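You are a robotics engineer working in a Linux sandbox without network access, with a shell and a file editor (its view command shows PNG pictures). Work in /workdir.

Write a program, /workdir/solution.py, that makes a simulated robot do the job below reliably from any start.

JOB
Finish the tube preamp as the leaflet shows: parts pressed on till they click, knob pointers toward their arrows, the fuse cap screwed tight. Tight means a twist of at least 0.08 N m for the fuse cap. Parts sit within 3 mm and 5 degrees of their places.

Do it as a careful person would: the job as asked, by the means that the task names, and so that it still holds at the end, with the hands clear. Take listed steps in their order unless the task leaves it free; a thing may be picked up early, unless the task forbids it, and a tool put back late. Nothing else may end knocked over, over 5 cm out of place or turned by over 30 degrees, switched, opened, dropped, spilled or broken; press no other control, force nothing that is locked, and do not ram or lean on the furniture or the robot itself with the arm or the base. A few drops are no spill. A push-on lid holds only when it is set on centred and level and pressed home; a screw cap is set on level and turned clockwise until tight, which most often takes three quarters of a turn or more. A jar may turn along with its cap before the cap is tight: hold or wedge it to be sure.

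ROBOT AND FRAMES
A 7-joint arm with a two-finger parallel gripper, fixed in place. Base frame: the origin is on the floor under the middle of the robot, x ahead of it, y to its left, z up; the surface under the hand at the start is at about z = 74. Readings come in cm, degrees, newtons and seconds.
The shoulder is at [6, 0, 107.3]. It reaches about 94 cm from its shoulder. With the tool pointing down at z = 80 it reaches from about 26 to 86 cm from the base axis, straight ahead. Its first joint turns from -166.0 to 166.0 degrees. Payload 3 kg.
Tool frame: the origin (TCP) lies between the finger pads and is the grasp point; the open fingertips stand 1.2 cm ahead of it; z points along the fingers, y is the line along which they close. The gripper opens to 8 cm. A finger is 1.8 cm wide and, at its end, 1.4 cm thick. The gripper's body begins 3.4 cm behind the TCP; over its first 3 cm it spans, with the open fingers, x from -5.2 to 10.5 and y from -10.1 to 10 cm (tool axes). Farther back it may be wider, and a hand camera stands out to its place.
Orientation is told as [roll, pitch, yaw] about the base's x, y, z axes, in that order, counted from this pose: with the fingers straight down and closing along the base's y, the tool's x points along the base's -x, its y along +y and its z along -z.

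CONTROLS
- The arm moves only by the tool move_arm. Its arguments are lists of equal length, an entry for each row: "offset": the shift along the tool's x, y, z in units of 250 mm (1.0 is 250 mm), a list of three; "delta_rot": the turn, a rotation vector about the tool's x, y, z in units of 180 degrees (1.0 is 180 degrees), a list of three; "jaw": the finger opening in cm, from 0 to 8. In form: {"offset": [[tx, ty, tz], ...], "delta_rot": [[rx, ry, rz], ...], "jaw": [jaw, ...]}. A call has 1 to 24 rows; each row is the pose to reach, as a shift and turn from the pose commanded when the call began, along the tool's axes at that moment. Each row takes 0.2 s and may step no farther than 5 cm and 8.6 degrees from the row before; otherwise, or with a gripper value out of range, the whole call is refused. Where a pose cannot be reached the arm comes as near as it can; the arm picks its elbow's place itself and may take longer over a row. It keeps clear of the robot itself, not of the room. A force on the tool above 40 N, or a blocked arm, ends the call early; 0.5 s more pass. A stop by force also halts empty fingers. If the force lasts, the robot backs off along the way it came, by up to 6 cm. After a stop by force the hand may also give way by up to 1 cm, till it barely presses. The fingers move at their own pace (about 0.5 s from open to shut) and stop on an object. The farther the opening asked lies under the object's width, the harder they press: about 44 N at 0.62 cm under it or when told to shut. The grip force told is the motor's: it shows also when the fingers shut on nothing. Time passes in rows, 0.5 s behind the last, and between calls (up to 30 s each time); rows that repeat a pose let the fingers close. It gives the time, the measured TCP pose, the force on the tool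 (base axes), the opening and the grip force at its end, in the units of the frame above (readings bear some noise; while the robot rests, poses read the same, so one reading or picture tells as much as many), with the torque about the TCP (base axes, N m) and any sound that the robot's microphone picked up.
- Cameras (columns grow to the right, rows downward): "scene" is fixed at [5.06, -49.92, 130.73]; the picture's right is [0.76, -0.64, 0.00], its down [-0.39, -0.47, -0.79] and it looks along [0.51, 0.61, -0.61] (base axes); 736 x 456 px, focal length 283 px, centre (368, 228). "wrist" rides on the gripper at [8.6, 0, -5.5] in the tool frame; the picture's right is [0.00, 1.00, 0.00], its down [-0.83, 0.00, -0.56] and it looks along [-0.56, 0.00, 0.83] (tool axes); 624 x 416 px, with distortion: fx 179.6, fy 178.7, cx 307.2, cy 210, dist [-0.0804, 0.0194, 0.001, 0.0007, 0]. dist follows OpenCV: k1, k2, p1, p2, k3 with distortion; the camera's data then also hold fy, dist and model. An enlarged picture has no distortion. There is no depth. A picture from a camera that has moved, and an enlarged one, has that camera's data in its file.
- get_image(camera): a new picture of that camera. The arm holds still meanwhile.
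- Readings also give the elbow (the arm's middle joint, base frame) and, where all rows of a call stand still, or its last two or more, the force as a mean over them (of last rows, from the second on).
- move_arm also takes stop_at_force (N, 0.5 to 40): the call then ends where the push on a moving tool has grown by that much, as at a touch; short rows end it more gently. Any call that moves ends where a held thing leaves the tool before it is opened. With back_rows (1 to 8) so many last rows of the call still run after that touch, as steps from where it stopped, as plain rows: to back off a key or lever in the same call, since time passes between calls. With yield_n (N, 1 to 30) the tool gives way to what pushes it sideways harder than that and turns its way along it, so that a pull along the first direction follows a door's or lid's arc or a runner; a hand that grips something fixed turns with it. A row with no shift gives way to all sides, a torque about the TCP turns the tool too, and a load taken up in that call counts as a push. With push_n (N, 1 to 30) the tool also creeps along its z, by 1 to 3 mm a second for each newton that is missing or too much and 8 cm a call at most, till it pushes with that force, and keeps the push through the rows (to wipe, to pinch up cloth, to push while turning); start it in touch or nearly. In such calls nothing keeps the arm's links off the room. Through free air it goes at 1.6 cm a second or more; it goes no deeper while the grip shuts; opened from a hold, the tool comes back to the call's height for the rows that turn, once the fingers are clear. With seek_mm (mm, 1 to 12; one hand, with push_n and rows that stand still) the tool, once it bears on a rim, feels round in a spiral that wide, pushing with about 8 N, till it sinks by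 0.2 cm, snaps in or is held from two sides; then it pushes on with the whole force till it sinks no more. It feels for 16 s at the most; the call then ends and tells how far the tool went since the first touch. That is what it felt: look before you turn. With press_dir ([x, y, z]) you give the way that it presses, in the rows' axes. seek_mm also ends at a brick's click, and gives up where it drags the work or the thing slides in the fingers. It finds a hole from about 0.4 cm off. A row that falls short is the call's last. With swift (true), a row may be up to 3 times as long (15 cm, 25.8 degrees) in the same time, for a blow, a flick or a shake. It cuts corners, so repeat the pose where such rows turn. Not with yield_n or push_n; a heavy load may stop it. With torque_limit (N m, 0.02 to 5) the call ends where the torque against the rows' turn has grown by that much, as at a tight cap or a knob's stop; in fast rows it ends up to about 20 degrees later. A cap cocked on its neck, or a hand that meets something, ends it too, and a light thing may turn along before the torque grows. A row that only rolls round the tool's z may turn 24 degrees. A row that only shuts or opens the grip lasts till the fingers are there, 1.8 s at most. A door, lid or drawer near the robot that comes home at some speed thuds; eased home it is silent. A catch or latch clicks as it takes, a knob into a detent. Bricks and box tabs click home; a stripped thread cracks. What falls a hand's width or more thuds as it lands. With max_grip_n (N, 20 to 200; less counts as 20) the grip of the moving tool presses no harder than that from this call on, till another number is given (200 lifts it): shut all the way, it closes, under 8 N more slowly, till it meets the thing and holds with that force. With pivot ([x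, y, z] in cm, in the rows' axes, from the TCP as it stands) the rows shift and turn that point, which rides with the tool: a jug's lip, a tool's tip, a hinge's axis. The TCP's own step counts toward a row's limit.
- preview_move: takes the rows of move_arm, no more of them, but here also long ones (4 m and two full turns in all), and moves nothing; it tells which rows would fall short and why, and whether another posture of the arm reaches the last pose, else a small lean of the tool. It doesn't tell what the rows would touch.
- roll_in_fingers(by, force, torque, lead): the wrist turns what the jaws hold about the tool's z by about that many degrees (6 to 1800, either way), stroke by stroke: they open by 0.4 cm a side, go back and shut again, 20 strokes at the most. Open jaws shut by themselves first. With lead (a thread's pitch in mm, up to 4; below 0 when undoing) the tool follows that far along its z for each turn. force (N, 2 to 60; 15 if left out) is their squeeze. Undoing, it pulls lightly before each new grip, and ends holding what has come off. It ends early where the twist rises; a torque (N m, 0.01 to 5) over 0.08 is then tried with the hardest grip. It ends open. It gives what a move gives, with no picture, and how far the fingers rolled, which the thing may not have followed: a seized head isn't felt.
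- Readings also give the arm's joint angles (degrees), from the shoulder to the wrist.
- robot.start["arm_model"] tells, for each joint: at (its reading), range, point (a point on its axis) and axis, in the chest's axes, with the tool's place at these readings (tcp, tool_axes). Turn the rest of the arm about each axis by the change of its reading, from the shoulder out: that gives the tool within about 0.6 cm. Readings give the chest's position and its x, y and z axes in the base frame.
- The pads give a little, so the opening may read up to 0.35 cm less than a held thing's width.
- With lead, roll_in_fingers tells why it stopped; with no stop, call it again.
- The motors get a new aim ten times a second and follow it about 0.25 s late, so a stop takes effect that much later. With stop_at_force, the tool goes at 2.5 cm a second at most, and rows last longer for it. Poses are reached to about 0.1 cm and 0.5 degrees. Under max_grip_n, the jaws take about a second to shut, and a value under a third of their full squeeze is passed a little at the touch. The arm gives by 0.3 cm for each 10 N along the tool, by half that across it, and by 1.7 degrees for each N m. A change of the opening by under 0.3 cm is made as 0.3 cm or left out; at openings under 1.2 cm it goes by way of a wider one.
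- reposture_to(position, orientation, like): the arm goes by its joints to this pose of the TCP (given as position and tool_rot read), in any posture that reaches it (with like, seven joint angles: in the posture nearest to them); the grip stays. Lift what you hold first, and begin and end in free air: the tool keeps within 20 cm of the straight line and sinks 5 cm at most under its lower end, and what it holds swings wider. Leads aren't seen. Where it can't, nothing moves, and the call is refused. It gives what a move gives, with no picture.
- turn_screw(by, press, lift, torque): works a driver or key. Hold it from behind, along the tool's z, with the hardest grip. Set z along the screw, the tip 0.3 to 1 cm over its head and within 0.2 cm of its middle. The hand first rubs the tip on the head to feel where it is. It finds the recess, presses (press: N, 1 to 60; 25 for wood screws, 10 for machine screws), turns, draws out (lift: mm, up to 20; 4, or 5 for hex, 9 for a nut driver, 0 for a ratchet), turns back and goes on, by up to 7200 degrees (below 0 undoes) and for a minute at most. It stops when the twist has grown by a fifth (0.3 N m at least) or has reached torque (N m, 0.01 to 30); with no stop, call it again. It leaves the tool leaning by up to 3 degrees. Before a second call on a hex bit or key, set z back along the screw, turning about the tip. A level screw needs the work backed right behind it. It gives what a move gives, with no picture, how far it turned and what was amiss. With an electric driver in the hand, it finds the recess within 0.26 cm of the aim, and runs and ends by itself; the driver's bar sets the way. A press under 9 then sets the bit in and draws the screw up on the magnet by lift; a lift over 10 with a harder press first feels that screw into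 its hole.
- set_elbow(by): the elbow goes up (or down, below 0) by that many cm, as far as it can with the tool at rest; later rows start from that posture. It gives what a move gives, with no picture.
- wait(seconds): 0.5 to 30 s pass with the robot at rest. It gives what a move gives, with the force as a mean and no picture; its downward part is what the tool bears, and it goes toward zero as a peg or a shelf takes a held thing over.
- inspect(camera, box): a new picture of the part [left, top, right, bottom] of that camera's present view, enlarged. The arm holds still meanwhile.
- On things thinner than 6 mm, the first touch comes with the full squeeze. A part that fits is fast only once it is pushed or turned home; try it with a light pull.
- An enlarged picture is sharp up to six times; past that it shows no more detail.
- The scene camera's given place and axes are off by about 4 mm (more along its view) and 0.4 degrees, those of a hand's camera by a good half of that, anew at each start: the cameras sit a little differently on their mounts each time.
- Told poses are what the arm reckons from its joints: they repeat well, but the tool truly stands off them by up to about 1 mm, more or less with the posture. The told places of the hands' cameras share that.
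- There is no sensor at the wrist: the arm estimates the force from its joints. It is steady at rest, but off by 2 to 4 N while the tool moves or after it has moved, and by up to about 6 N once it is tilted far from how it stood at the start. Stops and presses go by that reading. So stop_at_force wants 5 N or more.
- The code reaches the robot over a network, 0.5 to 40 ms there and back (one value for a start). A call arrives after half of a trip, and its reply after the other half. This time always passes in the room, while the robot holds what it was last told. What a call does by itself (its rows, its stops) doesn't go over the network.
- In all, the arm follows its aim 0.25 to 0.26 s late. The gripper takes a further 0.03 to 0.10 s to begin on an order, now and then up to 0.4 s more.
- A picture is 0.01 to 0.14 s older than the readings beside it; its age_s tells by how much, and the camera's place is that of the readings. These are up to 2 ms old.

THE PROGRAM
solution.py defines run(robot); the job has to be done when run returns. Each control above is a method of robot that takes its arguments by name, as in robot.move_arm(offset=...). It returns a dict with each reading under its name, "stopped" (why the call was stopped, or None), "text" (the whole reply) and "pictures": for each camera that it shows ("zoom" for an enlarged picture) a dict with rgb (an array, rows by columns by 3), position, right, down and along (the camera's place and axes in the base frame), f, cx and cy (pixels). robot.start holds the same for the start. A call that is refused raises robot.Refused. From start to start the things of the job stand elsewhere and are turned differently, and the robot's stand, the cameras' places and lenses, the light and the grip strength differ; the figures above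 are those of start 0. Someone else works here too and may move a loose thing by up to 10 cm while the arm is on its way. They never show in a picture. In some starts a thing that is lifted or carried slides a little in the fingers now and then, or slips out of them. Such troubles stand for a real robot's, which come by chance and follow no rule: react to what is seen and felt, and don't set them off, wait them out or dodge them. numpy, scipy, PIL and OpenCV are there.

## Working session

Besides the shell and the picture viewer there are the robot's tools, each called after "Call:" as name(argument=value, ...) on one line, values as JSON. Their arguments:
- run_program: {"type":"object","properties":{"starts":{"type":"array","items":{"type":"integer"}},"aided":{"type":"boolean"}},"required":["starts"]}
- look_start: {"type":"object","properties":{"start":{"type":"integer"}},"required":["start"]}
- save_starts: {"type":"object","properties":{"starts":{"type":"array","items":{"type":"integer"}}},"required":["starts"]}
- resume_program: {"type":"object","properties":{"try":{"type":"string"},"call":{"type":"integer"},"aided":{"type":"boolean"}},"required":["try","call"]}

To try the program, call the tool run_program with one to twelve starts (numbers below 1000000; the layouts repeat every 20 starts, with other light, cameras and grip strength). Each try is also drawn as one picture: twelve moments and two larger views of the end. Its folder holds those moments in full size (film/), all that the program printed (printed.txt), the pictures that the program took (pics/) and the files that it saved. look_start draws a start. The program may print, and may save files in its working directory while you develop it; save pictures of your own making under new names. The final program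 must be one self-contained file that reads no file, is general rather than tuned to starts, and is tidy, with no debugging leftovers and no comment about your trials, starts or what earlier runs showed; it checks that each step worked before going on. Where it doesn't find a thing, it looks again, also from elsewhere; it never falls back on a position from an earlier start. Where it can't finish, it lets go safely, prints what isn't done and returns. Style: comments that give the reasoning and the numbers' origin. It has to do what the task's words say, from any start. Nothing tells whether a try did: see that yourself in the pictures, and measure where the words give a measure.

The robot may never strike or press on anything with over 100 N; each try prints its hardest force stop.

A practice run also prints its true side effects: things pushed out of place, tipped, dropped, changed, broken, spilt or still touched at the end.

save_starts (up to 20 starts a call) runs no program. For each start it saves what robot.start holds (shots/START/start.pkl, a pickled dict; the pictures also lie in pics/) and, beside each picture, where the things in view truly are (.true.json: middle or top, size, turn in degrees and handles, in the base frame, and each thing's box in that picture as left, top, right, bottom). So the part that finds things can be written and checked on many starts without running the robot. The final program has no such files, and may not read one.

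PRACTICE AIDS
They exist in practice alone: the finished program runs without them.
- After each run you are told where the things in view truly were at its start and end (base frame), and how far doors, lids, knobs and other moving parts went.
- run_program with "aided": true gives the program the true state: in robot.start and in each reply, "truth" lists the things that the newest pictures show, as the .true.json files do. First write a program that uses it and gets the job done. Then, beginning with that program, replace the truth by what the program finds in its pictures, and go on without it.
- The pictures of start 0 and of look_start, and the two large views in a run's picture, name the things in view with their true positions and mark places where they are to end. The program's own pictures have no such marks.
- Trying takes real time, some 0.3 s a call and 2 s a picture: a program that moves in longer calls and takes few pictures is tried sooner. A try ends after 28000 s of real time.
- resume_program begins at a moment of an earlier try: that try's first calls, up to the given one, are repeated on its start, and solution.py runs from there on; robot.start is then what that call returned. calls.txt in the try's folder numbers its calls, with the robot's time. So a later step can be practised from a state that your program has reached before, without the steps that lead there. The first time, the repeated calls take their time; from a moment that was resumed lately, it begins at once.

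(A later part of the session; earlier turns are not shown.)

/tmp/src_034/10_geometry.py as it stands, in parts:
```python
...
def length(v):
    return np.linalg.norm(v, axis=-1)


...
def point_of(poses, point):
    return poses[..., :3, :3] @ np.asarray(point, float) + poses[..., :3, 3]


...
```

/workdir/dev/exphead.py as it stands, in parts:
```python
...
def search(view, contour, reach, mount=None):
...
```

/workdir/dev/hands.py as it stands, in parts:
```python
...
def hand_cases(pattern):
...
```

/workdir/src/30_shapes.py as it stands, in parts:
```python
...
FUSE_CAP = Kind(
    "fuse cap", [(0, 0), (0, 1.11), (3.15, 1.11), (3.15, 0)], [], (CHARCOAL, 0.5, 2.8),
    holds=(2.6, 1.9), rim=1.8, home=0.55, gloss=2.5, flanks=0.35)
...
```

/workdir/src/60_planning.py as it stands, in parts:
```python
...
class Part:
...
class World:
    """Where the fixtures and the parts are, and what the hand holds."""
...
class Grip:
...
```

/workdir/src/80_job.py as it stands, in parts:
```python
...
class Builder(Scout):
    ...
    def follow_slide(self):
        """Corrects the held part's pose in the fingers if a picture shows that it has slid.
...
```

```bash
cd /workdir && cat src/70_looking.py
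```

```text
# ---------------------------------------------------------------------------------------------
# Getting about and looking
# ---------------------------------------------------------------------------------------------

class GiveUp(Exception):
    """The job cannot be finished."""


FLAT = np.array([1, 1, 1e-3, 1e-3, 1e-3, 3])  # the spread of a thing that only slides and turns
SURE = 0.4  # close views of a part fit it to 0.45 or more, and clutter to less than this

# Where to look first for the parts that stand in the trays: the foot, in the tray's frame.
STOCK = [(FITTINGS_TRAY, TRANSFORMER, (7.5, 3.2, 0.8)), (FITTINGS_TRAY, LARGE_TUBE, (7.5, -3.4, 0.8)),
         (FITTINGS_TRAY, GAIN_KNOB, (0, 3.2, 0.5)), (FITTINGS_TRAY, LEVEL_KNOB, (-7, 3.2, 0.5)),
         (FITTINGS_TRAY, FUSE_CAP, (-1, -3.4, 0.5)), (FITTINGS_TRAY, FUSE, (-8.5, -3.4, 0.5)),
         *[(TUBE_TRAY, SHIELD, (x, -3.2, 0.5)) for x in (-7.5, -0.5, 6.5)]]


class Scout:
    """Moves the hand about the bench and keeps the world in step with what the camera sees."""

    def __init__(self, robot):
        self.arm, self.world = Arm(robot), World()
        self.planner = Planner(self.arm, self.world)

    def check_hold(self):
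        """Notices a part that has slipped out: the fingers have closed past its width."""
        arm, world = self.arm, self.world
        if world.held and arm.width < world.grip.width - min(0.6, world.grip.width / 2):
            part, world.held = world.held, None
            part.frame, part.lost = arm.tool @ world.in_hand, True
            raise Trouble(f"the {part.kind.name} slipped out of the fingers")

    def travel(self, goal, joints=None):
        arm = self.arm
        if joints is None:
            joints = arm.model.solve(goal[None])[0][0]
        route = self.planner.route(goal, joints)
        if route is None:
            raise Trouble("there is no clear way for the hand")
        top, across, last = route
        if arm.misses(top, 0.3, 2):
            arm.move(top, 2.5)
            self.check_hold()
        arm.follow(across)
        self.check_hold()
        if arm.misses(across[-1], 1, 3):
            # The arm has run into a joint's limit. A change of posture may sink by 5 and
            # swing wide, so it is made well above everything.
            arm.move(at_least(arm.tool, TABLE + 30), 2.5)
            high = at_least(across[-1], TABLE + 30), last
            if not (arm.reposture(*high) or arm.reposture(*arm.home) and arm.reposture(*high)):
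                raise Trouble("the arm cannot change its posture")
        arm.move(goal, 2.5)
        self.check_hold()
        if arm.misses(goal, 1, 3):
            raise Trouble("the hand did not get where it was sent")

    def look(self, point, radius):
        """A view in which a held part counts as hiding what is behind it."""
        world, view = self.world, self.arm.look(point, radius)
        if world.held:
            view.hand += [solid.at(self.arm.tool @ world.in_hand) for solid in world.held.kind.solids]
        return view

    def views_of(self, points, distance, count, targets, without=None, avoid=()):
        """Pictures of the targets (point, radius) from each of `count` sides of the points."""
        views = []
        for tool, joints in self.planner.viewpoints(points, distance, count, without, avoid):
            self.travel(tool, joints)
            views += [self.look(*target) for target in targets]
        if not views:
            raise Trouble("the camera cannot be brought to look there")
        return views

    def close_views(self, point, radius, count=2, without=None, avoid=()):
        points = point + grid((-1.5, 1.5), (-1.5, 1.5), [0.8])
        return self.views_of(points, 17, count, [(point, radius)], without, avoid)

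    def scan(self, centre, span, count=3, avoid=()):
        """Pictures that cover the bench within `span` of a point, at 0.07 cm a pixel or finer."""
        centre = np.r_[centre[:2], TABLE + 1]
        tiles = int(np.ceil(span / 15))
        ticks = (np.arange(tiles) - (tiles - 1) / 2) * 2 * span / tiles * 0.85
        targets = [(centre + offset, span / tiles * 1.1) for offset in grid(ticks, ticks, [0])]
        rim = centre + 0.8 * span * spin(Z, np.arange(0, 360, 30)) @ X
        return self.views_of(rim, 20 + 0.6 * span, count, targets, avoid=avoid)

    def find_bench(self):
        """From the scene camera; failing that, from a sweep of the wrist camera as well."""
        arm = self.arm
        views = [View(arm.robot.start["pictures"]["scene"], np.zeros(6))]
        for turn in (0, 35, -70, None):
            frame, likeness = match_fixture(BENCH, views, pose(place=(40, 0, TABLE)), 70, 2,
                                            range(0, 360, 5))
            if likeness > 0.42:
                self.world.place(BENCH, frame)
                # Till it is measured, the leaflet is kept clear of as if it stood well forward.
                self.world.place(LEAFLET, frame @ pose(place=(15, 0, 0)))
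                return
            if turn is None:
                raise GiveUp("the bench is not in sight")
            arm.move(pose(spin(Z, turn)) @ arm.tool, 3)
            views.append(self.look(point_of(arm.tool @ arm.lens, 30 * Z), 99))

    def place_fixture(self, fixture, views, guess, span, step, yaws):
        """Matches and fits a fixture within `span` of a guess, with more pictures if need be."""
        for attempt in range(3):
            frame, likeness = match_fixture(fixture, views, guess, span + 4 * attempt, step, yaws)
            if likeness > 0.25:
                return self.world.place(fixture, fit(fixture, frame, views, FLAT, WIDE_REACHES)[0])
            views = views + self.scan(guess[:3, 3], 25, 1, [view.eye for view in views])
        raise GiveUp(f"the {fixture.name} is not in sight")

    def follow_fixtures(self, views):
        """Takes a new place for the chassis or a tray where the views fit that clearly better."""
        for fixture in (CHASSIS, TUBE_TRAY, FITTINGS_TRAY):
            old = self.world.fixtures[fixture]
            if plan_view(views, carry(old, grid((-8, 0, 8), (-5, 5), [fixture.level])))[1].mean() > 0.6:
                new, likeness = match_fixture(fixture, views, old, 13, 0.6, range(-45, 46, 3))
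                new, share = fit(fixture, new, views, FLAT, WIDE_REACHES)
                if likeness > 0.3 and share > 1.3 * fit(fixture, old, views, FLAT / 20, [0.07])[1]:
                    self.world.place(fixture, new)

    def measure_light(self, views):
        """The light's tint, from the bare wood in front of the leaflet and beside the mat."""
        wood = np.vstack([grid(np.arange(3, 15), np.arange(-40, 40, 2), [0.2]),
                          grid(np.arange(-30, 0, 2), [-22, -20, -18, 34, 36, 38], [0.2])])
        wood, solids = carry(self.world.fixtures[BENCH], wood), self.world.solids()
        tones = [view.sample(view.project(wood))[view.shows(wood, solids)] for view in views]
        self.arm.light[:] = np.median(np.vstack(tones), 0) / WOOD

    def measure_chassis(self):
        """Fits the chassis from four sides, which also tells how the camera sits on its mount."""
        world = self.world
        for _ in range(3):
            frame = world.fixtures[CHASSIS]
            views = self.views_of(carry(frame, grid((-10, 10), (-6, 6), [DECK + 2])), 21, 4,
                                  [(point_of(frame, DECK * Z), 12)])
            self.place_fixture(CHASSIS, views, frame, 13, 0.7, range(0, 360, 5))
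            mount = self.arm.mount.copy()
            frame, share = fit(CHASSIS, world.fixtures[CHASSIS], views, FLAT,
                               (0.3, 0.3, 0.2, 0.2, 0.1, 0.1, 0.05, 0.03), world.on_deck(),
                               calibrate=True)
            if share > 0.45:
                return world.place(CHASSIS, frame)
            self.arm.mount[:] = mount
        raise GiveUp("the chassis cannot be made out")

    def chassis_in_place(self, socket):
        """Checks the chassis's pose by one picture of a socket."""
        world, old = self.world, self.world.fixtures[CHASSIS]
        view = self.look(world.seat(socket, 1)[:3, 3], 8)
        new, share = fit(CHASSIS, old, [view], FLAT / 3, (0.3, *FINE_REACHES), world.on_deck())
        # In place, over 0.6 of its marks meet an edge, and one view puts it within 0.1.
        return share > 0.45 and length(point_of(new - old, (*socket, 0))) < 0.2

    def take_stock(self, tray, views):
        """Fits a tray and the parts that belong in it; any that is not there counts as lost."""
        world = self.world
        self.place_fixture(tray, views, world.fixtures[tray], 13, 0.5, range(-30, 31, 3))
        parts = [Part(kind, world.fixtures[tray] @ pose(place=foot))
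                 for holder, kind, foot in STOCK if holder is tray]
        world.parts += parts
        for part in parts:
            part.frame, sure = fit_standing(part.kind, part.frame, views, world.solids(part))
            part.lost = sure < 0.3

    def survey(self):
        world = self.world
        self.find_bench()
        bench, views = world.fixtures[BENCH], []
        for y in (-22, 22):
            views += self.views_of(carry(bench, grid((-20, 15), (y - 18, y + 18), [1])), 40, 1,
                                   [(point_of(bench, (-3, y + aside, 1)), 24) for aside in (-10, 10)])
        self.place_fixture(BENCH, views, bench, 4, 0.7, range(-6, 7))
        for fixture, place, span, step, yaws in (
                (CHASSIS, (0, 0, 0), 25, 0.7, range(0, 360, 5)),
                (TUBE_TRAY, (0, 25, 0), 15, 0.5, range(-30, 31, 3)),
                (FITTINGS_TRAY, (0, -25, 0), 15, 0.5, range(-30, 31, 3)),
                (LEAFLET, (19, 0, 0), 6, 0.3, range(-10, 11))):
            self.place_fixture(fixture, views, world.fixtures[BENCH] @ pose(place=place),
                               span, step, yaws)
        self.measure_light(views)
        self.measure_chassis()
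        fittings = self.scan(world.fixtures[FITTINGS_TRAY][:3, 3], 14, 2)
        self.take_stock(FITTINGS_TRAY, fittings)
        # The small tubes have rolled out of their rack, as far as 21 from the tray's middle.
        tubes = self.scan(world.fixtures[TUBE_TRAY][:3, 3], 25)
        self.take_stock(TUBE_TRAY, tubes)
        world.place(BENCH, fit(BENCH, world.fixtures[BENCH], views + fittings + tubes, FLAT,
                               WIDE_REACHES, world.solids()[1:])[0])
        world.parts += [Part(SMALL_TUBE, world.fixtures[TUBE_TRAY], lost=True) for _ in range(3)]
        self.pick_out(SMALL_TUBE, tubes, world.fixtures[TUBE_TRAY][:3, 3], 26, SURE)

    def identify(self, part, views, point):
        """The likeliest pose of a part near a point, and how sure it is.

        It may lie or stand about, or have dropped onto or into a free socket of its kind.
        """
        world, kind, solids = self.world, part.kind, self.world.solids(part)
        seats = [world.seat(socket, height) for other, socket in STEPS
                 if other is kind and world.installed(kind, socket) in (None, part)
                 for height in np.linspace(kind.home, kind.rim, 4)]
        found = pin_down(kind, views, point, 2.5, solids)
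        found += [fit_standing(kind, seat, views, solids) for seat in seats
                  if length(seat[:2, 3] - point[:2]) < 2.5]
        for index, (frame, sure) in enumerate(found):
            blanks = sum(length(point_of(frame, kind.middle) - blank) < 1 for blank in world.blanks)
            # Unless it stands in a hole, it touches what bears it, as nearly as fits tell: 0.25.
            gap = abs(clearance(solids, carry(frame, kind.skin), 1)) * (frame[2, 2] < 0.85)
            found[index] = frame, sure - 0.08 * blanks - 0.5 * max(gap - 0.25, 0)
        return max(found, key=lambda fitted: fitted[1], default=(None, 0.0))

    def examine(self, part, point, enough):
        """Looks closely for a part near a point, and notes its pose if that is sure enough."""
        kind, solids = part.kind, self.world.solids(part)
        radius = kind.height / 2 + 2.4
        views = self.close_views(point, radius, 2, part)
        frame, sure = self.identify(part, views, point)
        if enough - 0.12 < sure < SURE + 0.1:  # a third side settles a doubt
            point = point_of(frame, kind.middle)
            views += self.close_views(point, radius, 1, part, [view.eye for view in views])
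            frame, sure = self.identify(part, views, point)
        if sure > enough:
            frame = at_rest(kind, read_ends(frame, views, solids) if kind is FUSE_CAP else frame, solids)
            if kind.pointer and frame[2, 2] > UPRIGHT:
                frame = fit_standing(kind, frame, views, solids)[0]
            part.frame, part.lost = frame, False

    def pick_out(self, kind, views, centre, span, enough):
        """Spots the lost parts of a kind in wide views, and examines the likeliest spots."""
        tried = []
        for frame, sure in spot_parts(kind, views, centre, span, self.world.solids(), 80, 1.5):
            lost = [part for part in self.world.loose(kind) if part.lost]
            middle = point_of(frame, kind.middle)
            if not lost or sure < 0.15 or len(tried) == 7:
                break
            if (all(length(middle - other) > 1.8 for other in tried)
                    and fits_in(kind, frame, self.world.solids())):
                tried.append(middle)
                self.examine(lost[0], middle, enough)

    def find(self, part):
        """Finds a lost part: where it was, else ever wider round there, else on the whole bench.

        Against a ground of its own tone a part fits worse, so less is asked as the search goes on.
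        """
        world, kind = self.world, part.kind
        last = part.middle
        floor = floor_under(last[None, :2], world.solids())[0]
        last[2] = min(last[2], floor + kind.height / 2 + 0.8)
        self.examine(part, last, SURE)
        areas = sorted(carry(world.fixtures[BENCH], grid((-22, 8), (-40, 0, 40), [0])),
                       key=lambda area: length(area - last))
        searches = [(last, 14, SURE), (last, 25, 0.33), *[(area, 26, 0.33) for area in areas],
                    (last, 14, 0.25), *[(area, 26, 0.25) for area in areas]]
        while part.lost and searches:
            centre, span, enough = searches.pop(0)
            views = self.scan(centre, span)
            self.follow_fixtures(views)
            self.pick_out(kind, views, centre, span, enough)
        if part.lost:
            raise GiveUp(f"a {kind.name} is nowhere in sight")
```

```bash
cd /workdir && cat src/80_job.py; cat dev/build.py dev/trace.py dev/exp_scatter.py dev/tr.sh
```

```text
# ---------------------------------------------------------------------------------------------
# The job
# ---------------------------------------------------------------------------------------------

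GRIP_FORCE = 45  # holds against the hardest press, and does no harm to glass
LIGHT_PUSH = 9  # clear of the force reading's wander, and too little to force anything
TIGHT = 0.12  # N m: half as much again as is asked of the cap
GIVE = np.array([0.015, 0.015, 0.03])  # how far the arm gives for each N, by the manual
POINTER_ERROR = 2.5  # half of what is allowed; a pointer is read to within 1 degree
SEEN = 0.3  # a single view fits a part that is there to 0.45 or more, and bare ground to 0.2


def is_at(frame, seat):
    """Whether a part is in a seat, as nearly as a fit tells; heights are the less sure."""
    return length((frame - seat)[:3, 3] * (1, 1, 0.5)) < 0.5


class Builder(Scout):
    """Takes the parts, and sets them down or installs them."""

    def refit(self, part):
        """A part's pose by one picture from where the hand is, and whether it is as expected."""
        kind, solids = part.kind, self.world.solids(part)
        views = [self.look(part.middle, kind.height / 2 + 2)]
        if part.upright:
            frame, sure = fit_standing(kind, part.frame, views, solids)
        else:
            frame, sure = fit_part(kind, part.frame, views, solids, spread=LOOSE / 3)
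        return frame, (sure > SEEN and length(point_of(frame, kind.middle) - part.middle) < 0.5
                       and length(turn_between(part.frame, frame)) < 12)

    def grasp(self, part, grip):
        arm, world, kind = self.arm, self.world, part.kind
        arm.jaw = grip.opening
        taking, out, in_hand = grip.taking, way_out(grip.taking), np.linalg.inv(grip.pose)
        self.travel(shifted(taking, HOVER * out))
        frame, as_expected = self.refit(part)  # it may have been moved since it was last seen
        if not as_expected and not part.confirmed:
            before, part.lost = part.middle, True
            self.find(part)
            part.confirmed = length(part.middle - before) < 0.3
            raise Trouble(f"the {kind.name} was not as it had been seen")
        if as_expected and part.upright:
            taking = shifted(taking, (frame - part.frame)[:3, 3])
            in_hand, part.frame = in_hand @ pose(spin(Z, turn_between(part.frame, frame)[2])), frame
        part.confirmed = False
        there = arm.feel_to(shifted(taking, 1.5 * out)) and arm.feel_to(taking)
        if there:
            if kind is FUSE:  # where it lies, the fingertips have to all but touch the ground
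                arm.settle(taking)
            arm.set_jaw(0, max_grip_n=GRIP_FORCE)
        # The pads give by up to 0.35; a crooked part reads wider.
        if not there or not grip.width - 0.4 < arm.width < max(grip.width, 2 * kind.radius) + 0.6:
            part.lost = True
            if there:
                world.blanks.append(part.middle)
            self.let_go(grip.opening)
            raise Trouble(f"the fingers did not get hold of the {kind.name}")
        # The fingers centre the part along y, but not across that.
        missed = (taking[:3, 3] - arm.tool[:3, 3]) @ arm.tool[:3, :3]
        world.held, world.grip, world.in_hand = part, grip, shifted(in_hand, missed * (1, 0, 1))

    def rise(self):
        """Draws the hand up, at first slowly."""
        arm = self.arm
        for way, step in ((2.5, 0.5), (HOVER - 2.5, 1.5)):
            if not arm.move(shifted(arm.tool, way * way_out(arm.tool)), step):
                return

    def let_go(self, opening):
        self.arm.set_jaw(opening)
        self.world.held = None
        self.rise()

    def follow_slide(self):
        """Corrects the held part's pose in the fingers if a picture shows that it has slid.

        Between flat pads it can only slide along them and swivel about their normal. Both run
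        partly along the camera's sight, so they are measured to no better than 0.2 and 4
        degrees, and to twice that on a part that is held from the side.
        """
        arm, world = self.arm, self.world
        kind, expected = world.held.kind, arm.tool @ world.in_hand
        view = arm.look(point_of(expected, kind.middle), kind.height / 2 + 1.5)
        fits = [fit(kind, shifted(expected, -sunk * Z), [view], (0.3, 0.05, 0.3, 0.3, 5, 0.3),
                    (0.3, *FINE_REACHES), about=arm.tool) for sunk in np.arange(0, 2.1, 0.25)]
        # The true pose meets a third more edges than a wrong one, on average.
        seen, sure = max(fits, key=lambda fitted: fitted[1] * (1.15 if fitted is fits[0] else 1))
        slide = max(length((seen - expected)[:3, 3]) / 0.35,
                    length(turn_between(expected, seen)) / 5.5)
        if sure < SEEN or slide < 1 + world.grip.lean / 70:
            return False
        world.in_hand = np.linalg.inv(arm.tool) @ seen
        return True

    def holding_at(self, frame):
        """The tool's pose that has the held part at a pose."""
        return frame @ np.linalg.inv(self.world.in_hand)

    def bring_over(self, socket, height):
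        """Carries the held part to that height over a socket, till neither it nor the chassis
        has shifted on the way; returns the pose that it is to be lowered to."""
        measured = False
        for _ in range(6):
            goal = self.planner.goal_of_held(socket)
            self.travel(self.holding_at(shifted(goal, height * Z)))
            if not measured and not self.chassis_in_place(socket):
                self.measure_chassis()
                measured = True
            elif not self.follow_slide():
                return goal
        raise Trouble(f"the {self.world.held.kind.name} could not be lined up")

    def set_down(self, goal):
        arm, world, part = self.arm, self.world, self.world.held
        self.travel(self.holding_at(shifted(goal, 3 * Z)))
        arm.feel_to(self.holding_at(shifted(goal, 0.5 * Z)))
        # In rows this short, the move ends within a few newtons of the touch.
        arm.move(self.holding_at(shifted(goal, -0.8 * Z)), 0.12, stop_at_force=7)
        self.check_hold()
        part.frame = shifted(goal, (arm.tool @ world.in_hand - goal)[:3, 3] * (1, 1, 0))
        self.let_go(world.grip.opening + 0.6)
        # It may roll; and which way a knob points, or which end of the cap is up, is best seen now.
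        part.lost = not part.upright or part.kind.squat

    def put_aside(self):
        """Frees the hand after a mishap, after which the part is looked at afresh."""
        part = self.world.held
        self.set_down(self.planner.goal_of_held(None))
        part.lost = True

    def install(self, socket):
        arm, world, kind = self.arm, self.world, self.world.held.kind
        # Its foot first meets the socket, or what stands in it already.
        entry = max([kind.rim] + [other.kind.home + other.kind.height for other in world.parts
                                  if other.socket == socket]) - kind.home
        goal = self.bring_over(socket, max(entry + 1.5, 6))
        since = len(arm.sounds)
        arm.feel_to(self.holding_at(shifted(goal, (entry + 0.6) * Z)))
        self.check_hold()
        arm.settle(self.holding_at(shifted(goal, (entry + 0.5) * Z)))
        self.check_hold()
        home = self.lower_in(goal, since) and (kind in (FUSE, FUSE_CAP) or self.press_home(since))
        # Loaded, the arm would jump when the fingers open.
        arm.move(shifted(arm.tool, GIVE * arm.force))
        if not home or arm.heard("pop", since):
            arm.move(shifted(arm.tool, (entry + 2) * Z), 0.5)
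            self.check_hold()
            raise Trouble(f"the {kind.name} did not go home")
        self.finish(goal, socket)

    def push(self, rows, force, relief=0.0, **options):
        """Presses straight down, however the tool leans, with its aim shifted by `relief`."""
        arm = self.arm
        arm.follow(np.tile(shifted(arm.tool, relief), (rows, 1, 1)), push_n=force,
                   press_dir=(-arm.tool[2, :3]).tolist(), **options)
        self.check_hold()

    def lower_in(self, goal, since):
        """Lowers the held part into its socket, seeking the way in where it bears on the rim;
        returns whether it has clicked, or come to rest more than half way in."""
        def height():
            return (arm.tool @ self.world.in_hand - goal)[2, 3]

        arm, kind, searches = self.arm, self.world.held.kind, 0
        # Deeper than 1.5 below its seat, it has no socket under it.
        while height() > -1.5 and not (arm.heard("snap", since) or arm.heard("pop", since)):
            before = height()
            self.push(int(np.clip(before / 0.35 + 3, 4, 20)), LIGHT_PUSH)  # it creeps 0.35 a row
            if before - height() > 0.3:
                continue
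            if height() < (kind.rim - kind.home) / 2:
                return not arm.heard("pop", since)
            searches += 1
            if searches > 4:
                break
            if not (kind is SHIELD and searches < 4 and self.centre_shield(goal)):
                self.push(3, LIGHT_PUSH, seek_mm=4)
        return arm.heard("snap", since) and not arm.heard("pop", since)

    def centre_shield(self, goal):
        """Centres a shield that bears on its socket's rim, if the camera can see it there.

        It goes on within 0.1 of the middle, but from 0.25 off it levers the tube out of its
        catch, with less force than the arm can feel. So a blind search is the last resort.
        """
        arm, socket = self.arm, goal[:3, 3] - SHIELD.home * Z
        view = arm.look(socket + Z, 3.5)
        facing = pose(spin(Z, bearing_of(view.eye - socket)), socket)
        (flange, foot), shares = zip(*[
            fit(arc, facing, [view], (0.2, 0.2, *[0.01] * 4), FINE_REACHES, self.world.on_deck())
            for arc in (FLANGE, SHIELD_FOOT)])
        offset = (foot - flange)[:3, 3]
        if min(shares) < 0.4 or length(offset) > 0.35:
            return False
        raised = shifted(arm.tool, 0.5 * Z)
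        arm.move(raised)
        arm.settle(shifted(raised, -offset))
        return True

    def press_home(self, since):
        """Presses ever harder till the part clicks."""
        arm = self.arm
        for force in (16, 20, 24, 27, 30):
            if not arm.heard("snap", since):
                # Under load the arm strays sideways, which would jam the part.
                self.push(8, force, GIVE * arm.force * (1, 1, 0))
        # The push ends at 30 N; each 0.1 farther adds about 3 N, short of the stop at 40.
        for _ in range(2):
            if not arm.heard("snap", since):
                arm.move(shifted(arm.tool, -0.1 * Z))
                arm.stay(3)
        return arm.heard("snap", since)

    def screw_tight(self):
        """Turns the cap, which takes about three turns, till the wrist feels the twist asked."""
        arm = self.arm
        for _ in range(4):
            arm.note(arm.robot.roll_in_fingers(by=700, force=20, torque=TIGHT, lead=1.2))
            if arm.stopped and "twist" in arm.stopped:
                return True
        return False

    def finish(self, seat, socket):
        """Leaves a part that is home, and checks that it stays so."""
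        world, part, kind = self.world, self.world.held, self.world.held.kind
        tight = kind is not FUSE_CAP or self.screw_tight()
        part.frame = seat
        self.let_go(min(world.grip.opening, world.grip.width + 1.4))  # its neighbours are close
        if not tight:
            part.lost = True
            raise Trouble(f"the {kind.name} does not get tight")
        if kind is FUSE or kind.pointer:  # no click tells that it is in, or where it points
            frame, as_expected = self.refit(part)
            if not as_expected:
                part.lost = True
                self.find(part)
                frame = part.frame
            if frame[2, 2] < UPRIGHT or not is_at(frame, seat):
                raise Trouble(f"the {kind.name} did not stay in its socket")
            part.frame = pose(frame[:3, :3], seat[:3, 3])
            if kind.pointer and abs(turn_between(seat, frame)[2]) > POINTER_ERROR:
                raise Trouble(f"the {kind.name} points beside its arrow")
        part.socket = socket

    def withstands_pull(self):
        """Tries the held part with about 6 N; a tube's catch bears little more."""
        arm, before = self.arm, self.arm.tool
        arm.move(shifted(before, 0.25 * Z), 0.15)
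        risen = (arm.tool - before)[2, 3]
        arm.move(shifted(arm.tool, GIVE * arm.force))
        return risen < 0.12

    def make(self, move):
        """Makes a move. A part that proves to be fast in its socket already is left there."""
        arm, part = self.arm, move.part
        self.grasp(part, move.grip)
        if move.socket and is_at(part.frame, move.goal) and self.withstands_pull():
            if part.kind.pointer:  # a knob turns freely on its shaft
                turn = spin(Z, turn_between(part.frame, move.goal)[2])
                arm.feel_to(pose(turn @ arm.tool[:3, :3], arm.tool[:3, 3]))
            return self.finish(move.goal, move.socket)
        self.rise()
        self.check_hold()
        return self.install(move.socket) if move.socket else self.set_down(move.goal)

    def advance(self, kind, socket):
        """Makes one move toward a socket or, with none given, toward standing the parts up."""
        world = self.world
        for part in world.loose():
            if part.lost:
                self.find(part)

        def urgency(part):
            """A part keeps to the socket that it stands in. What has dropped only gets harder
            to reach as the chassis fills."""
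            seated = sum(1 if at == socket else -1 for other, at in STEPS
                         if other is kind and is_at(part.frame, world.seat(at, kind.home)))
            room = clearance(world.solids(part)[1:], part.middle[None] + Z, 9)
            return seated, part.middle[2] > TABLE + DECK + 0.2, not part.upright, room

        parts = [part for part in world.loose(kind) if socket or not part.upright]
        for part in sorted(parts, key=urgency, reverse=True):
            if move := self.planner.next_move(part, socket):
                return self.make(move)
        for part in parts:
            part.lost = True  # it may have been seen wrongly
            world.blanks.append(part.middle)
        if parts:
            raise Trouble(f"no grip can be had on the {kind.name}")

    def attempt(self, action, *arguments):
        """Does something that may go wrong; what a mishap leaves in the hand is set down."""
        for _ in range(4):
            try:
                return action(*arguments)
            except Trouble as trouble:
                print(f"Trying again: {trouble}.")
            if not self.world.held:
                return None
            action, arguments = self.put_aside, ()
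        raise GiveUp(f"the {self.world.held.kind.name} cannot be set down")

    def open_steps(self):
        """The steps still to do, with those of any part that was by the fingers at a pop."""
        while self.arm.pops:
            tool, opening = self.arm.pops.pop()
            for part in self.world.parts:
                if finger_room(tool[None], opening, part.solids) < 0.9:
                    part.socket = None
        return [step for step in STEPS if not self.world.installed(*step)]

    def work(self):
        world = self.world
        self.survey()
        # The tubes that lie about are stood up first, while nothing tall is on the chassis.
        for _ in range(20):
            if any(part.lost or not part.upright for part in world.loose(SMALL_TUBE)):
                self.attempt(self.advance, SMALL_TUBE, None)
        # A step that has come undone is taken up again before any later one.
        attempts = Counter()
        while steps := self.open_steps():
            attempts[steps[0]] += 1
            if attempts[steps[0]] > 15:
                raise GiveUp(f"the {steps[0][0].name} cannot be installed")
            self.attempt(self.advance, *steps[0])

    def withdraw(self):
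        """Raises the hand clear. What it still holds is first lowered till it bears, and left."""
        arm = self.arm
        if self.world.held:
            arm.feel_to(shifted(arm.tool, (TABLE - arm.tool[2, 3]) * Z))
            self.let_go(self.world.grip.opening)
        arm.move(at_least(arm.tool, TABLE + 24), 2.5)


def run(robot):
    builder = Builder(robot)
    try:
        builder.work()
    except (GiveUp, Trouble, robot.Refused) as reason:
        print(f"Stopping: {reason}.")
    builder.withdraw()
    missing = [kind.name for kind, _ in builder.open_steps()]
    print("Not installed: " + ", ".join(missing) if missing else "The preamp is finished.")
import glob, sys
src='\n\n'.join(open(f).read().rstrip('\n')+'\n' for f in sorted(glob.glob('/workdir/src/*.py')))
for extra in sys.argv[1:]: src+='\n\n'+open(extra).read()
open('/workdir/solution.py','w').write(src)
print(src.count('\n'),'lines')
# ---- development tracing (never part of the final file)
import pickle as _pk, time as _time, traceback as _tb
np.set_printoptions(precision=2, suppress=True, linewidth=200)
_LOG = []; _T = {'truth': [], 'n': 0, 'pics': 0, 't': 0, 'b': None}
_out = open('trace.txt', 'w')
def say(*a): print(*a, file=_out, flush=True)
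_NAMES = {'transformer': 'plug-in transformer', 'shield': 'tube shield'}
def yaw_of(f): return bearing_of(f[:3, 0])
def true_of(kind, frame):
    m = point_of(frame, kind.middle); c = [t for t in _T['truth'] if t['name'] == _NAMES.get(kind.name, kind.name)]
    if not c: return 'no truth'
    t = min(c, key=lambda t: length(np.array(t['centre']) - m)); d = np.array(t['centre']) - m
    return 'true-est %s tilt %s/%.0f' % (d, t['tilt'], np.degrees(np.arccos(np.clip(frame[2, 2], -1, 1)))) + (' yaw %s/%.1f' % (t['yaw'], yaw_of(frame)) if kind.pointer else '')
class Spy:
    def __init__(s, r): s.r = r; s.start = r.start; s.Refused = r.Refused
    def __getattr__(s, name):
        def call(**kw):
            r = getattr(s.r, name)(**kw); _T['n'] += 1; _T['t'] = r.get('time_s', _T['t']); _T['last'] = r
            if name == 'inspect': _T['pics'] += 1; _T['truth'] = r.get('truth', [])
            elif r['stopped'] or r.get('heard') or name != 'move_arm' or 'push_n' in kw or _T.get('n0') == _T['n'] - 1:
                b = _T['b']; h = (b.arm.tool @ b.world.in_hand)[2, 3] + r['position'][2] - b.arm.tool[2, 3] if b.world.held else 0
                say('     .', _T['n'], name if name != 'move_arm' else '', {k: v for k, v in kw.items() if k not in ('offset', 'delta_rot', 'jaw', 'press_dir', 'position', 'orientation', 'like')}, r['position'], 'foot %.2f' % h, 'F', r.get('mean force', r['force']), 'w', r['gripper_width'], (r['stopped'] or '')[:90], r.get('heard', ''), (r.get('fingers rolled'), r.get('ft_torque')) if name == 'roll_in_fingers' else '')
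            return r
        return call
def wrap_method(cls, name, before=None, after=None):
    f = getattr(cls, name)
    def g(self, *a, **k):
        if before: before(self, *a, **k)
        r = f(self, *a, **k)
        if after: after(self, r, *a, **k)
        return r
    setattr(cls, name, g)
def wrap_function(name, after):
    f = globals()[name]
    def g(*a, **k):
        r = f(*a, **k); after(r, *a, **k); return r
    globals()[name] = g
def stamp(): return '[c%d p%d t%.0f]' % (_T['n'], _T['pics'], _T['t'])
def _take(s, part, grip): say(stamp(), 'TAKE', part.kind.name, part.middle, 'ends' if grip.width > 4 else 'lean %.0f' % grip.lean, 'tilt %.0f short %.2f open %.2f room %.2f' % (tilt_of(grip.taking), length(grip.pose[:2, 3]), grip.opening, grip.room))
wrap_method(Builder, 'grasp', _take)
wrap_method(Builder, 'withstands_pull', lambda s: _T.update(z=s.arm.tool[2, 3], n0=_T['n']), lambda s, r: say('    PULL', r))
wrap_method(Builder, 'centre_shield', lambda s, g: _T.update(T=s.arm.tool), lambda s, r, g: say('    CENTRE', r, (s.arm.tool - _T['T'])[:3, 3]))
wrap_method(Builder, 'set_down', lambda s, g: say(stamp(), ' SET DOWN', 'upright' if g[2, 2] > .9 else 'lying', g[:3, 3]))
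wrap_method(Builder, 'install', lambda s, so: say(stamp(), ' INSTALL', so))
wrap_method(Builder, 'refit', None, lambda s, r, p: say('    refit', p.kind.name, r[1], 'shift', point_of(r[0], p.kind.middle) - p.middle, 'turn %.1f' % length(turn_between(p.frame, r[0])), true_of(p.kind, r[0])))
def _before_slide(s): _T['in_hand'] = s.world.in_hand
def _inhand(s, r):
    w = s.world; k = w.held.kind; T = s.arm.tool; H = _T['in_hand']
    say('    in hand: width', s.arm.width, 'SLID %s %s' % ((w.in_hand - H)[:3, 3], turn_between(H, w.in_hand)) if r else '', true_of(k, T @ w.in_hand))
    _LOG.append(dict(what='hand', pic=_T['pics'], kind=k.name, tool=T, in_hand=H, width=s.arm.width, truth=_T['truth']))
wrap_method(Builder, 'follow_slide', _before_slide, _inhand)
wrap_method(Scout, 'chassis_in_place', None, lambda s, r, so: say('    chassis NOT in place') if not r else None)
wrap_method(Scout, 'examine', None, lambda s, r, part, point, e: say(stamp(), '  examine', part.kind.name, point, not part.lost, true_of(part.kind, part.frame) if not part.lost else ''))
wrap_method(Arm, 'follow', None, lambda s, r, tools, **k: say('     ! follow short', s.stopped, s.joints, 'miss', tools[-1, :3, 3] - s.tool[:3, 3], turn_between(s.tool, tools[-1])) if not k and s.misses(tools[-1], 1, 2) else None)
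wrap_method(Scout, 'scan', lambda s, c, span, *a: say(stamp(), '  scan', c, span))
wrap_method(Arm, 'look', None, lambda s, r, *a: _LOG.append(dict(what='pic', point=a[0], pic=_T['pics'], tool=s.tool, width=s.width, truth=_T['truth'], parts=[(p.kind.name, p.frame, p.lost, p.socket, p is _T['b'].world.held) for p in _T['b'].world.parts])))
wrap_method(Scout, 'identify', None, lambda s, r, part, v, p: say('    identify %.2f' % r[1], len(v), point_of(r[0], part.kind.middle) if r[1] else '', true_of(part.kind, r[0]) if r[1] else ''))
wrap_method(Scout, 'take_stock', None, lambda s, r, *a: say('    stock lost:', [p.kind.name for p in s.world.parts if p.lost]))
_init = Scout.__init__
def _new_init(s, robot): _T['b'] = s; _init(s, robot)
Scout.__init__ = _new_init
wrap_method(Trouble, '__init__', lambda s, *a: say(stamp(), 'TROUBLE', *a))
_run = run
def run(robot):
    t = _time.process_time()
    try: _run(Spy(robot))
    except Exception: say('\n'.join(l for l in _tb.format_exc().split('\n') if '^^' not in l and '~~' not in l)[-900:]); print(_tb.format_exc()[-150:])
    b = _T['b']; say(stamp(), 'END cpu %.0f' % (_time.process_time() - t))
    _pk.dump(dict(log=_LOG, mount=b.arm.mount, light=b.arm.light, fixtures={k.name: v for k, v in b.world.fixtures.items()}), open('log.pkl', 'wb'))
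# ---- development only: topples parts on purpose and practises standing them up again
def _work(self):
    arm, world = self.arm, self.world
    dice = np.random.default_rng(int(abs(arm.robot.start['position'][0] * 100 + arm.optics['f'] * 1000)))
    self.survey()
    for kind, socket in _STEPS:
        part = world.loose(kind)[0]
        try:
            if part.lost: self.find(part)
            if part.upright:
                move = self.planner.own_move(part, None, 0, world.solids(part))
                self.grasp(part, move.grip); self.rise()
                rests = self.planner.rests(part, True); at = rests[dice.integers(len(rests))][:3, 3]
                for _ in range(30):
                    R = spin(Z, dice.uniform(0, 360)) @ spin(Y, dice.uniform(40, 60)) @ DOWN
                    T = pose(R, at + Z * (kind.height + 3.5))
                    if self.planner.judge(T[None], kind.width, 6, world.solids(part))[0][0] > 0.2: break
                self.travel(T)
                part.frame = arm.tool @ world.in_hand; arm.set_jaw(7); arm.stay(5); world.held = None; self.rise(); part.lost = True
                say('   DROP', kind.name, at)
            for _ in range(7):
                if not world.installed(kind, socket): self.attempt(self.advance, kind, socket)
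            say('RESULT', kind.name, world.installed(kind, socket) and 'DONE', part.upright, part.lost, true_of(kind, part.frame))
        except (GiveUp, Trouble) as e:
            say('RESULT', kind.name, 'gave up', e)
            if world.held: self.let_go(7)
        if _T['t'] > 2000: break
_STEPS = STEPS[8:]
Builder.work = _work
#!/bin/bash
# short trace: only the events round trouble
grep -v "push_n\|in hand: width [0-9.]*  true\|goal \|stop_at_force': 7\|SET DOWN\|stock lost: \[\]" $1/trace.txt | uniq -f3 | grep -E -B${2:-2} -A${3:-6} "DROP|TROUBLE|SLID|NOT|END|Trace" | cut -c1-170
```

```bash
cd /workdir && cat dev/test_ident.py dev/ident.py dev/hands.py dev/test_wide.py; ls runs | tr '\n' ' '
```

```text
exec(open('/workdir/dev/ident.py').read())
import multiprocessing as mp
def job(a):
    run,k,part=a; out=[]
    for c in [c for c in cases(run) if re.search(sys.argv[1],c['K'].name)][:40][part::4]:
        K=c['K']; V=[c['view'](n) for n in c['ns']]; F,s=S0(c['w']).identify(c['part'],V,c['point']); t=c['t']
        near=bool(t) and length((np.array(t['centre'])-c['point'])[:2])<2.5
        if F is None: out.append((run,c['ns'],K.name,near,0,9,t and t['tilt'],0,c['old'][9:13])); continue
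        if K is FUSE_CAP: F=read_ends(F,V,c['w'].solids())
        e=length(np.array(t['centre'])-point_of(F,K.middle)) if t else 99
        out.append((run,c['ns'],K.name,near,s,e,t and t['tilt'],angle_of(F[2,2]),c['old'][9:13],point_of(F,K.middle)))
    return out
if __name__=='__main__':
    cv2.setNumThreads(1)
    runs=[f.split('/')[-1] for p in sys.argv[2:] for f in sorted(glob.glob('/workdir/runs/'+p))]
    with mp.Pool(2) as pl: R=sum(pl.map(job,[(r,0,k) for r in runs for k in range(4)],1),[])
    for r in sorted(R):
        if r[3] or r[5]<.6 or r[4]>.3: print(r[0][2:],r[1],r[2],'near' if r[3] else 'GHOST' if r[5]>.6 else 'far','%.2f (was %s) err %.2f tilt %s/%.0f'%(r[4],r[8],r[5],r[6],r[7]),r[9] if r[5]>.6 and len(r)>9 else '')
    print('ghosts',np.sort([r[4] for r in R if not r[3] and r[5]>.6]))
# examine() cases of logged runs, for offline tuning of identify
exec(open('/workdir/dev/hands.py').read().split("if __name__")[0])
import re
FX={f.name:f for f in (BENCH,CHASSIS,TUBE_TRAY,FITTINGS_TRAY,LEAFLET)}
def cases(run):
    L,pics,view=logged(run); lines=open(f'/workdir/runs/{run}/trace.txt').read().split('\n'); prev=None
    for i,l in enumerate(lines):
        m=re.match(r'\[c\d+ p(\d+) t\d+\]\s+examine (.*?) \[',l)
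        if not m: continue
        if "identify" not in lines[i-1]: continue
        n=int(m[1]); K=KINDS[m[2]]; k=int(lines[i-1].split()[2]); ns=list(range(n-k+1,n+1))
        r=pics[ns[0]]
        if 'point' not in r: continue
        w=World(); w.fixtures={FX[a]:F for a,F in L['fixtures'].items()}
        w.parts=[Part(KINDS[a],F,lost,False,so) for a,F,lost,so,held in r['parts']]
        part=next((p for p in w.parts if p.kind is K and p.lost),None)
        if part is None: continue
        T=[t for q in ns for t in pics[q]['truth'] if t['name']==NAMES.get(K.name,K.name)]
        t=min(T,key=lambda t:length(np.array(t['centre'])-r['point'])) if T else None
        yield dict(run=run,ns=ns,K=K,w=w,part=part,point=r['point'],t=t,view=view,old=lines[i-1].strip())
class S0(Scout):
    def __init__(s,w): s.world=w
exec(open('/workdir/dev/knobs.py').read().split('RUNS=[')[0])
KINDS={k.name:k for k in (TRANSFORMER,LARGE_TUBE,SMALL_TUBE,SHIELD,FUSE,FUSE_CAP,GAIN_KNOB,LEVEL_KNOB)}
NAMES={'transformer': 'plug-in transformer', 'shield': 'tube shield'}
def hand_cases(pattern):
    for run in sorted(glob.glob('/workdir/runs/'+pattern)):
        run=run.split('/')[-1]
        try: L,pics,view=logged(run)
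        except Exception as e: continue
        for r in L['log']:
            if r['what']!='hand': continue
            K=KINDS[r['kind']]; F=r['tool']@r['in_hand']; m=point_of(F,K.middle)
            c=[t for t in r['truth'] if t['name']==NAMES.get(K.name,K.name)]
            if not c: continue
            t=min(c,key=lambda t:length(np.array(t['centre'])-m))
            yield run,r,K,F,(np.array(t['centre'])-m),t,view
if __name__=='__main__':
    n=0
    for run,r,K,F,d,t,view in hand_cases('02[3-8]*'):
        n+=1
        if F[2,2]>.99 and (length(d)>0.35 or t['tilt']>3): print(run,r['pic'],K.name,d,t['tilt'],r['width'],'lean %.0f'%tilt_of(np.linalg.inv(r['in_hand'])))
    print(n)
# wide-scan spotting on logged scans: python3 dev/test_wide.py 'cap' '029*' '027*'
exec(open('/workdir/dev/ident.py').read())
import multiprocessing as mp
def scans(run):
    L,pics,view=logged(run); lines=open(f'/workdir/runs/{run}/trace.txt').read().split('\n')
    for i,l in enumerate(lines):
        m=re.match(r'\[c\d+ p(\d+) t\d+\]\s+scan \[(.*?)\] (\d+)',l)
        if not m or int(m[1])<36: continue
        span=int(m[3]); n=int(m[1]); ns=list(range(n+1,n+1+3*int(np.ceil(span/15))**2))
        if ns[-1] not in pics: continue
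        r=pics[ns[0]]; w=World(); w.fixtures={FX[a]:F for a,F in L['fixtures'].items()}
        w.parts=[Part(KINDS[a],F,lost,False,so) for a,F,lost,so,held in r['parts']]
        part=next((p for p in w.parts if p.lost),None)
        if part is None: continue
        K=part.kind; c=np.array(m[2].split(),float)
        T=[t for q in ns for t in pics[q]['truth'] if t['name']==NAMES.get(K.name,K.name)]
        T=[t for t in T if all(length(p.middle-t['centre'])>1 for p in w.parts if p.kind is K and not p.lost)]
        yield dict(run=run,ns=ns,K=K,w=w,centre=c,span=span,t=T[0] if T else None,view=view)
def job(run):
    out=[]
    for c in [c for c in scans(run) if re.search(sys.argv[1],c['K'].name) and c['t'] and length((c['centre']-c['t']['centre'])[:2])<c['span']][:5]:
        K=c['K']; t=time.time(); F=spot_parts(K,[c['view'](n) for n in c['ns']],c['centre'],c['span'],c['w'].solids(),80,1.5)
        d=[length(point_of(f,K.middle)-c['t']['centre']) for f,s in F]; k=next((i for i,x in enumerate(d) if x<2),None)
        out.append('%s %d %s span %d true %s tilt %s rank %s sure %s; others %s %.0fs'%(run,c['ns'][0],K.name,c['span'],np.array(c['t']['centre']),c['t']['tilt'],k,k is not None and '%.2f'%F[k][1],np.array([s for (f,s),x in zip(F,d) if x>=2][:4]),time.time()-t))
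    return out
if __name__=='__main__':
    cv2.setNumThreads(1)
    runs=[f.split('/')[-1] for p in sys.argv[2:] for f in sorted(glob.glob('/workdir/runs/'+p))]
    with mp.Pool(2) as pl:
        for o in pl.imap(job,runs): print('\n'.join(o),flush=True)
002_start4 003_start2 004_start2 005_start3 006_start3 007_start0 007_start1 008_start10 008_start11 008_start12 008_start13 008_start2 008_start3 008_start4 008_start5 008_start6 008_start7 008_start8 008_start9 009_start14 009_start15 009_start16 009_start17 009_start18 009_start19 010_start3 011_start3 012_start3 013_start3 014_start3 015_start3 016_start3 017_start3 018_start1 019_start20 019_start21 019_start22 019_start23 019_start24 019_start25 019_start26 019_start27 019_start28 019_start29 020_start20 020_start22 021_start23 021_start24 021_start26 021_start29 021_start30 021_start31 021_start32 021_start33 021_start35 021_start36 021_start37 021_start38 022_start22 023_start23 023_start27 024_start23 024_start25 024_start30 024_start35 024_start36 024_start38 025_start29 026_start20 026_start21 026_start22 026_start24 026_start26 026_start28 026_start29 026_start31 026_start32 026_start33 026_start34 026_start37 027_start21 027_start26 027_start34 027_start37 028_start20 028_start29 029_start22 029_start24 029_start27 029_start30 030_start40 030_start41 030_start42 030_start43 030_start46 030_start54 030_start55 030_start57 031_start44 031_start45 031_start47 031_start48 031_start49 031_start50 031_start51 031_start52 031_start53 031_start56 031_start58 031_start59 032_start43 032_start47 033_start43 033_start47 033_start48 033_start58 034_start42 034_start47 035_start42 035_start47 036_start21 036_start44 036_start50 036_start53 
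```

```bash
cd /workdir && export OMP_NUM_THREADS=1 && cat dev/knobs.py | head -30; cat > dev/test_cap_hand.py <<'EOF'
# in-hand and standing-cap checks for several flank weights
exec(open('/workdir/dev/ident.py').read())
class A0:
    def __init__(s,tool,view): s.tool=tool; s.v=view
    def look(s,*a): return s.v
class B0(Builder):
    def __init__(s,arm,w): s.arm=arm; s.world=w
for fl in (1,0.5,0.35):
    FUSE_CAP.flanks=fl
    out=[]
    for run,r,K,F,d,t,view in hand_cases('03[0156]*'):
        if K is not FUSE_CAP: continue
        w=World(); w.held=Part(K,F); w.in_hand=r['in_hand']; w.grip=Grip(None,np.linalg.inv(r['in_hand']),2.2,3,0,0)
        b=B0(A0(r['tool'],view(r['pic'])),w)
        sl=b.follow_slide()
        e=length(np.array(t['centre'])-point_of(r['tool']@w.in_hand,K.middle))
        out.append('%s%s%.2f>%.2f'%(run[-2:],'*' if sl else ' ',length(d),e))
    print(fl,out)
EOF
time python3 dev/test_cap_hand.py
```

```text
exec(open('/workdir/dev/lib.py').read())
def logged(run):
    L=pickle.load(open(f'/workdir/runs/{run}/log.pkl','rb'))
    fs=[f for f in sorted(glob.glob(f'/workdir/runs/{run}/pics/*.png'),key=lambda f:int(f.split('/')[-1].split('_')[0])) if '/000_' not in f]
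    pics={r['pic']:r for r in L['log'] if r['what']=='pic'}
    def view(n):
        r=pics[n]; return View(data.load_pic(fs[n-1]),L['mount'],[o.at(r['tool']) for o in fingers(r['width'])+HAND[:1]],L['light'])
    return L,pics,view
RUNS=['023_start27','024_start23','024_start25','024_start30','024_start35','024_start36','024_start38']
def knob_cases(runs=RUNS):
    for run in runs:
        L,pics,view=logged(run); seen=set()
        for r in L['log']:
            if r['what']=='hand' and 'knob' in r['kind']:
                K=GAIN_KNOB if 'gain' in r['kind'] else LEVEL_KNOB
                t=[t for t in r['truth'] if t['name']==r['kind']][0]
                F=r['tool']@r['in_hand']
                if (r['kind'],r['pic']-1) not in seen:
                    t0=[t for t in pics[r['pic']-1]['truth'] if t['name']==r['kind']][0]
                    yield run,K,'hover',view(r['pic']-1),F,t0['yaw'],r['tool']
                seen.add((r['kind'],r['pic'])); seen.add((r['kind'],r['pic']+1))
                yield run,K,'hand',view(r['pic']),F,t['yaw'],r['tool']
if __name__=='__main__':
    ims=[]
    for run,K,what,v,F,yaw,T in knob_cases(RUNS[:3]):
        F=pose(spin(Z,yaw),F[:3,3]); t=np.arange(-1.5,1.5,.015)
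        P=carry(F,grid(t,t,[2.0])); ims.append(show(v.sample(v.project(P)).reshape(len(t),len(t),3)))
    montage(ims,6)
1 ['40 0.10>0.10', '41 0.10>0.10', '42 0.11>0.11', '43 0.12>0.12', '46 0.05>0.05', '54 0.09>0.09', '55 0.18>0.18', '57 0.14>0.14', '44 0.19>0.19', '45 0.20>0.20', '47 0.06>0.06', '48 0.07>0.07', '49 0.19>0.19', '50 0.04>0.04', '51 0.08>0.08', '52 0.13>0.13', '53 0.07>0.07', '56 0.10>0.10', '58 0.17>0.17', '59 0.18>0.18', '42 0.11>0.11', '47 0.16>0.16', '21 0.08>0.08', '44 0.16>0.16']
0.5 ['40 0.10>0.10', '41 0.10>0.10', '42 0.11>0.11', '43 0.12>0.12', '46 0.05>0.05', '54 0.09>0.09', '55 0.18>0.18', '57 0.14>0.14', '44 0.19>0.19', '45 0.20>0.20', '47 0.06>0.06', '48 0.07>0.07', '49 0.19>0.19', '50 0.04>0.04', '51 0.08>0.08', '52 0.13>0.13', '53 0.07>0.07', '56 0.10>0.10', '58 0.17>0.17', '59 0.18>0.18', '42 0.11>0.11', '47 0.16>0.16', '21 0.08>0.08', '44 0.16>0.16']
0.35 ['40 0.10>0.10', '41 0.10>0.10', '42 0.11>0.11', '43 0.12>0.12', '46 0.05>0.05', '54 0.09>0.09', '55 0.18>0.18', '57 0.14>0.14', '44 0.19>0.19', '45 0.20>0.20', '47 0.06>0.06', '48 0.07>0.07', '49 0.19>0.19', '50 0.04>0.04', '51 0.08>0.08', '52 0.13>0.13', '53 0.07>0.07', '56 0.10>0.10', '58 0.17>0.17', '59 0.18>0.18', '42 0.11>0.11', '47 0.16>0.16', '21 0.08>0.08', '44 0.16>0.16']
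real	0m6.215s
user	0m6.069s
sys	0m0.124s
```

```bash
cd /workdir && export OMP_NUM_THREADS=1 && time timeout 560 python3 dev/test_ident.py 'tube|shield|knob|transf|^fuse$' '035*' '036*' '030_start4*' > /tmp/ident_other.txt; wc -l /tmp/ident_other.txt; python3 - <<'EOF'
import re
L=open('/tmp/ident_other.txt').read().split('\n')
for l in L:
    m=re.search(r'(near|far|GHOST) ([-\d.]+) \(was ([-\d.]+)\s*\) err ([\d.]+)',l)
    if not m: print(l); continue
    if abs(float(m[2])-float(m[3]))>0.04 or float(m[4])>0.35 or m[1]!='near': print(l)
EOF
```

```text
87 /tmp/ident_other.txt
5_start42 [27, 28, 29] small tube GHOST 0.32 (was 0.33) err 11.27 tilt 66/74 [88.3  43.44 76.77]
6_start21 [30, 31] fuse near 0.59 (was 0.59) err 0.54 tilt 90/107 
6_start50 [27, 28] small tube near 0.16 (was 0.22) err 2.94 tilt 90/70 [78.32 46.05 77.97]
6_start53 [25, 26] small tube near 0.64 (was 0.57) err 0.12 tilt 90/89 
6_start53 [27, 28] small tube near 0.49 (was 0.53) err 0.14 tilt 90/92 
6_start53 [30, 31, 32] fuse near 0.66 (was 0.71) err 0.12 tilt 90/98 
ghosts [0.   0.   0.   0.   0.   0.   0.   0.18 0.22 0.26 0.32]

real	1m12.077s
user	2m19.346s
sys	0m1.143s
```

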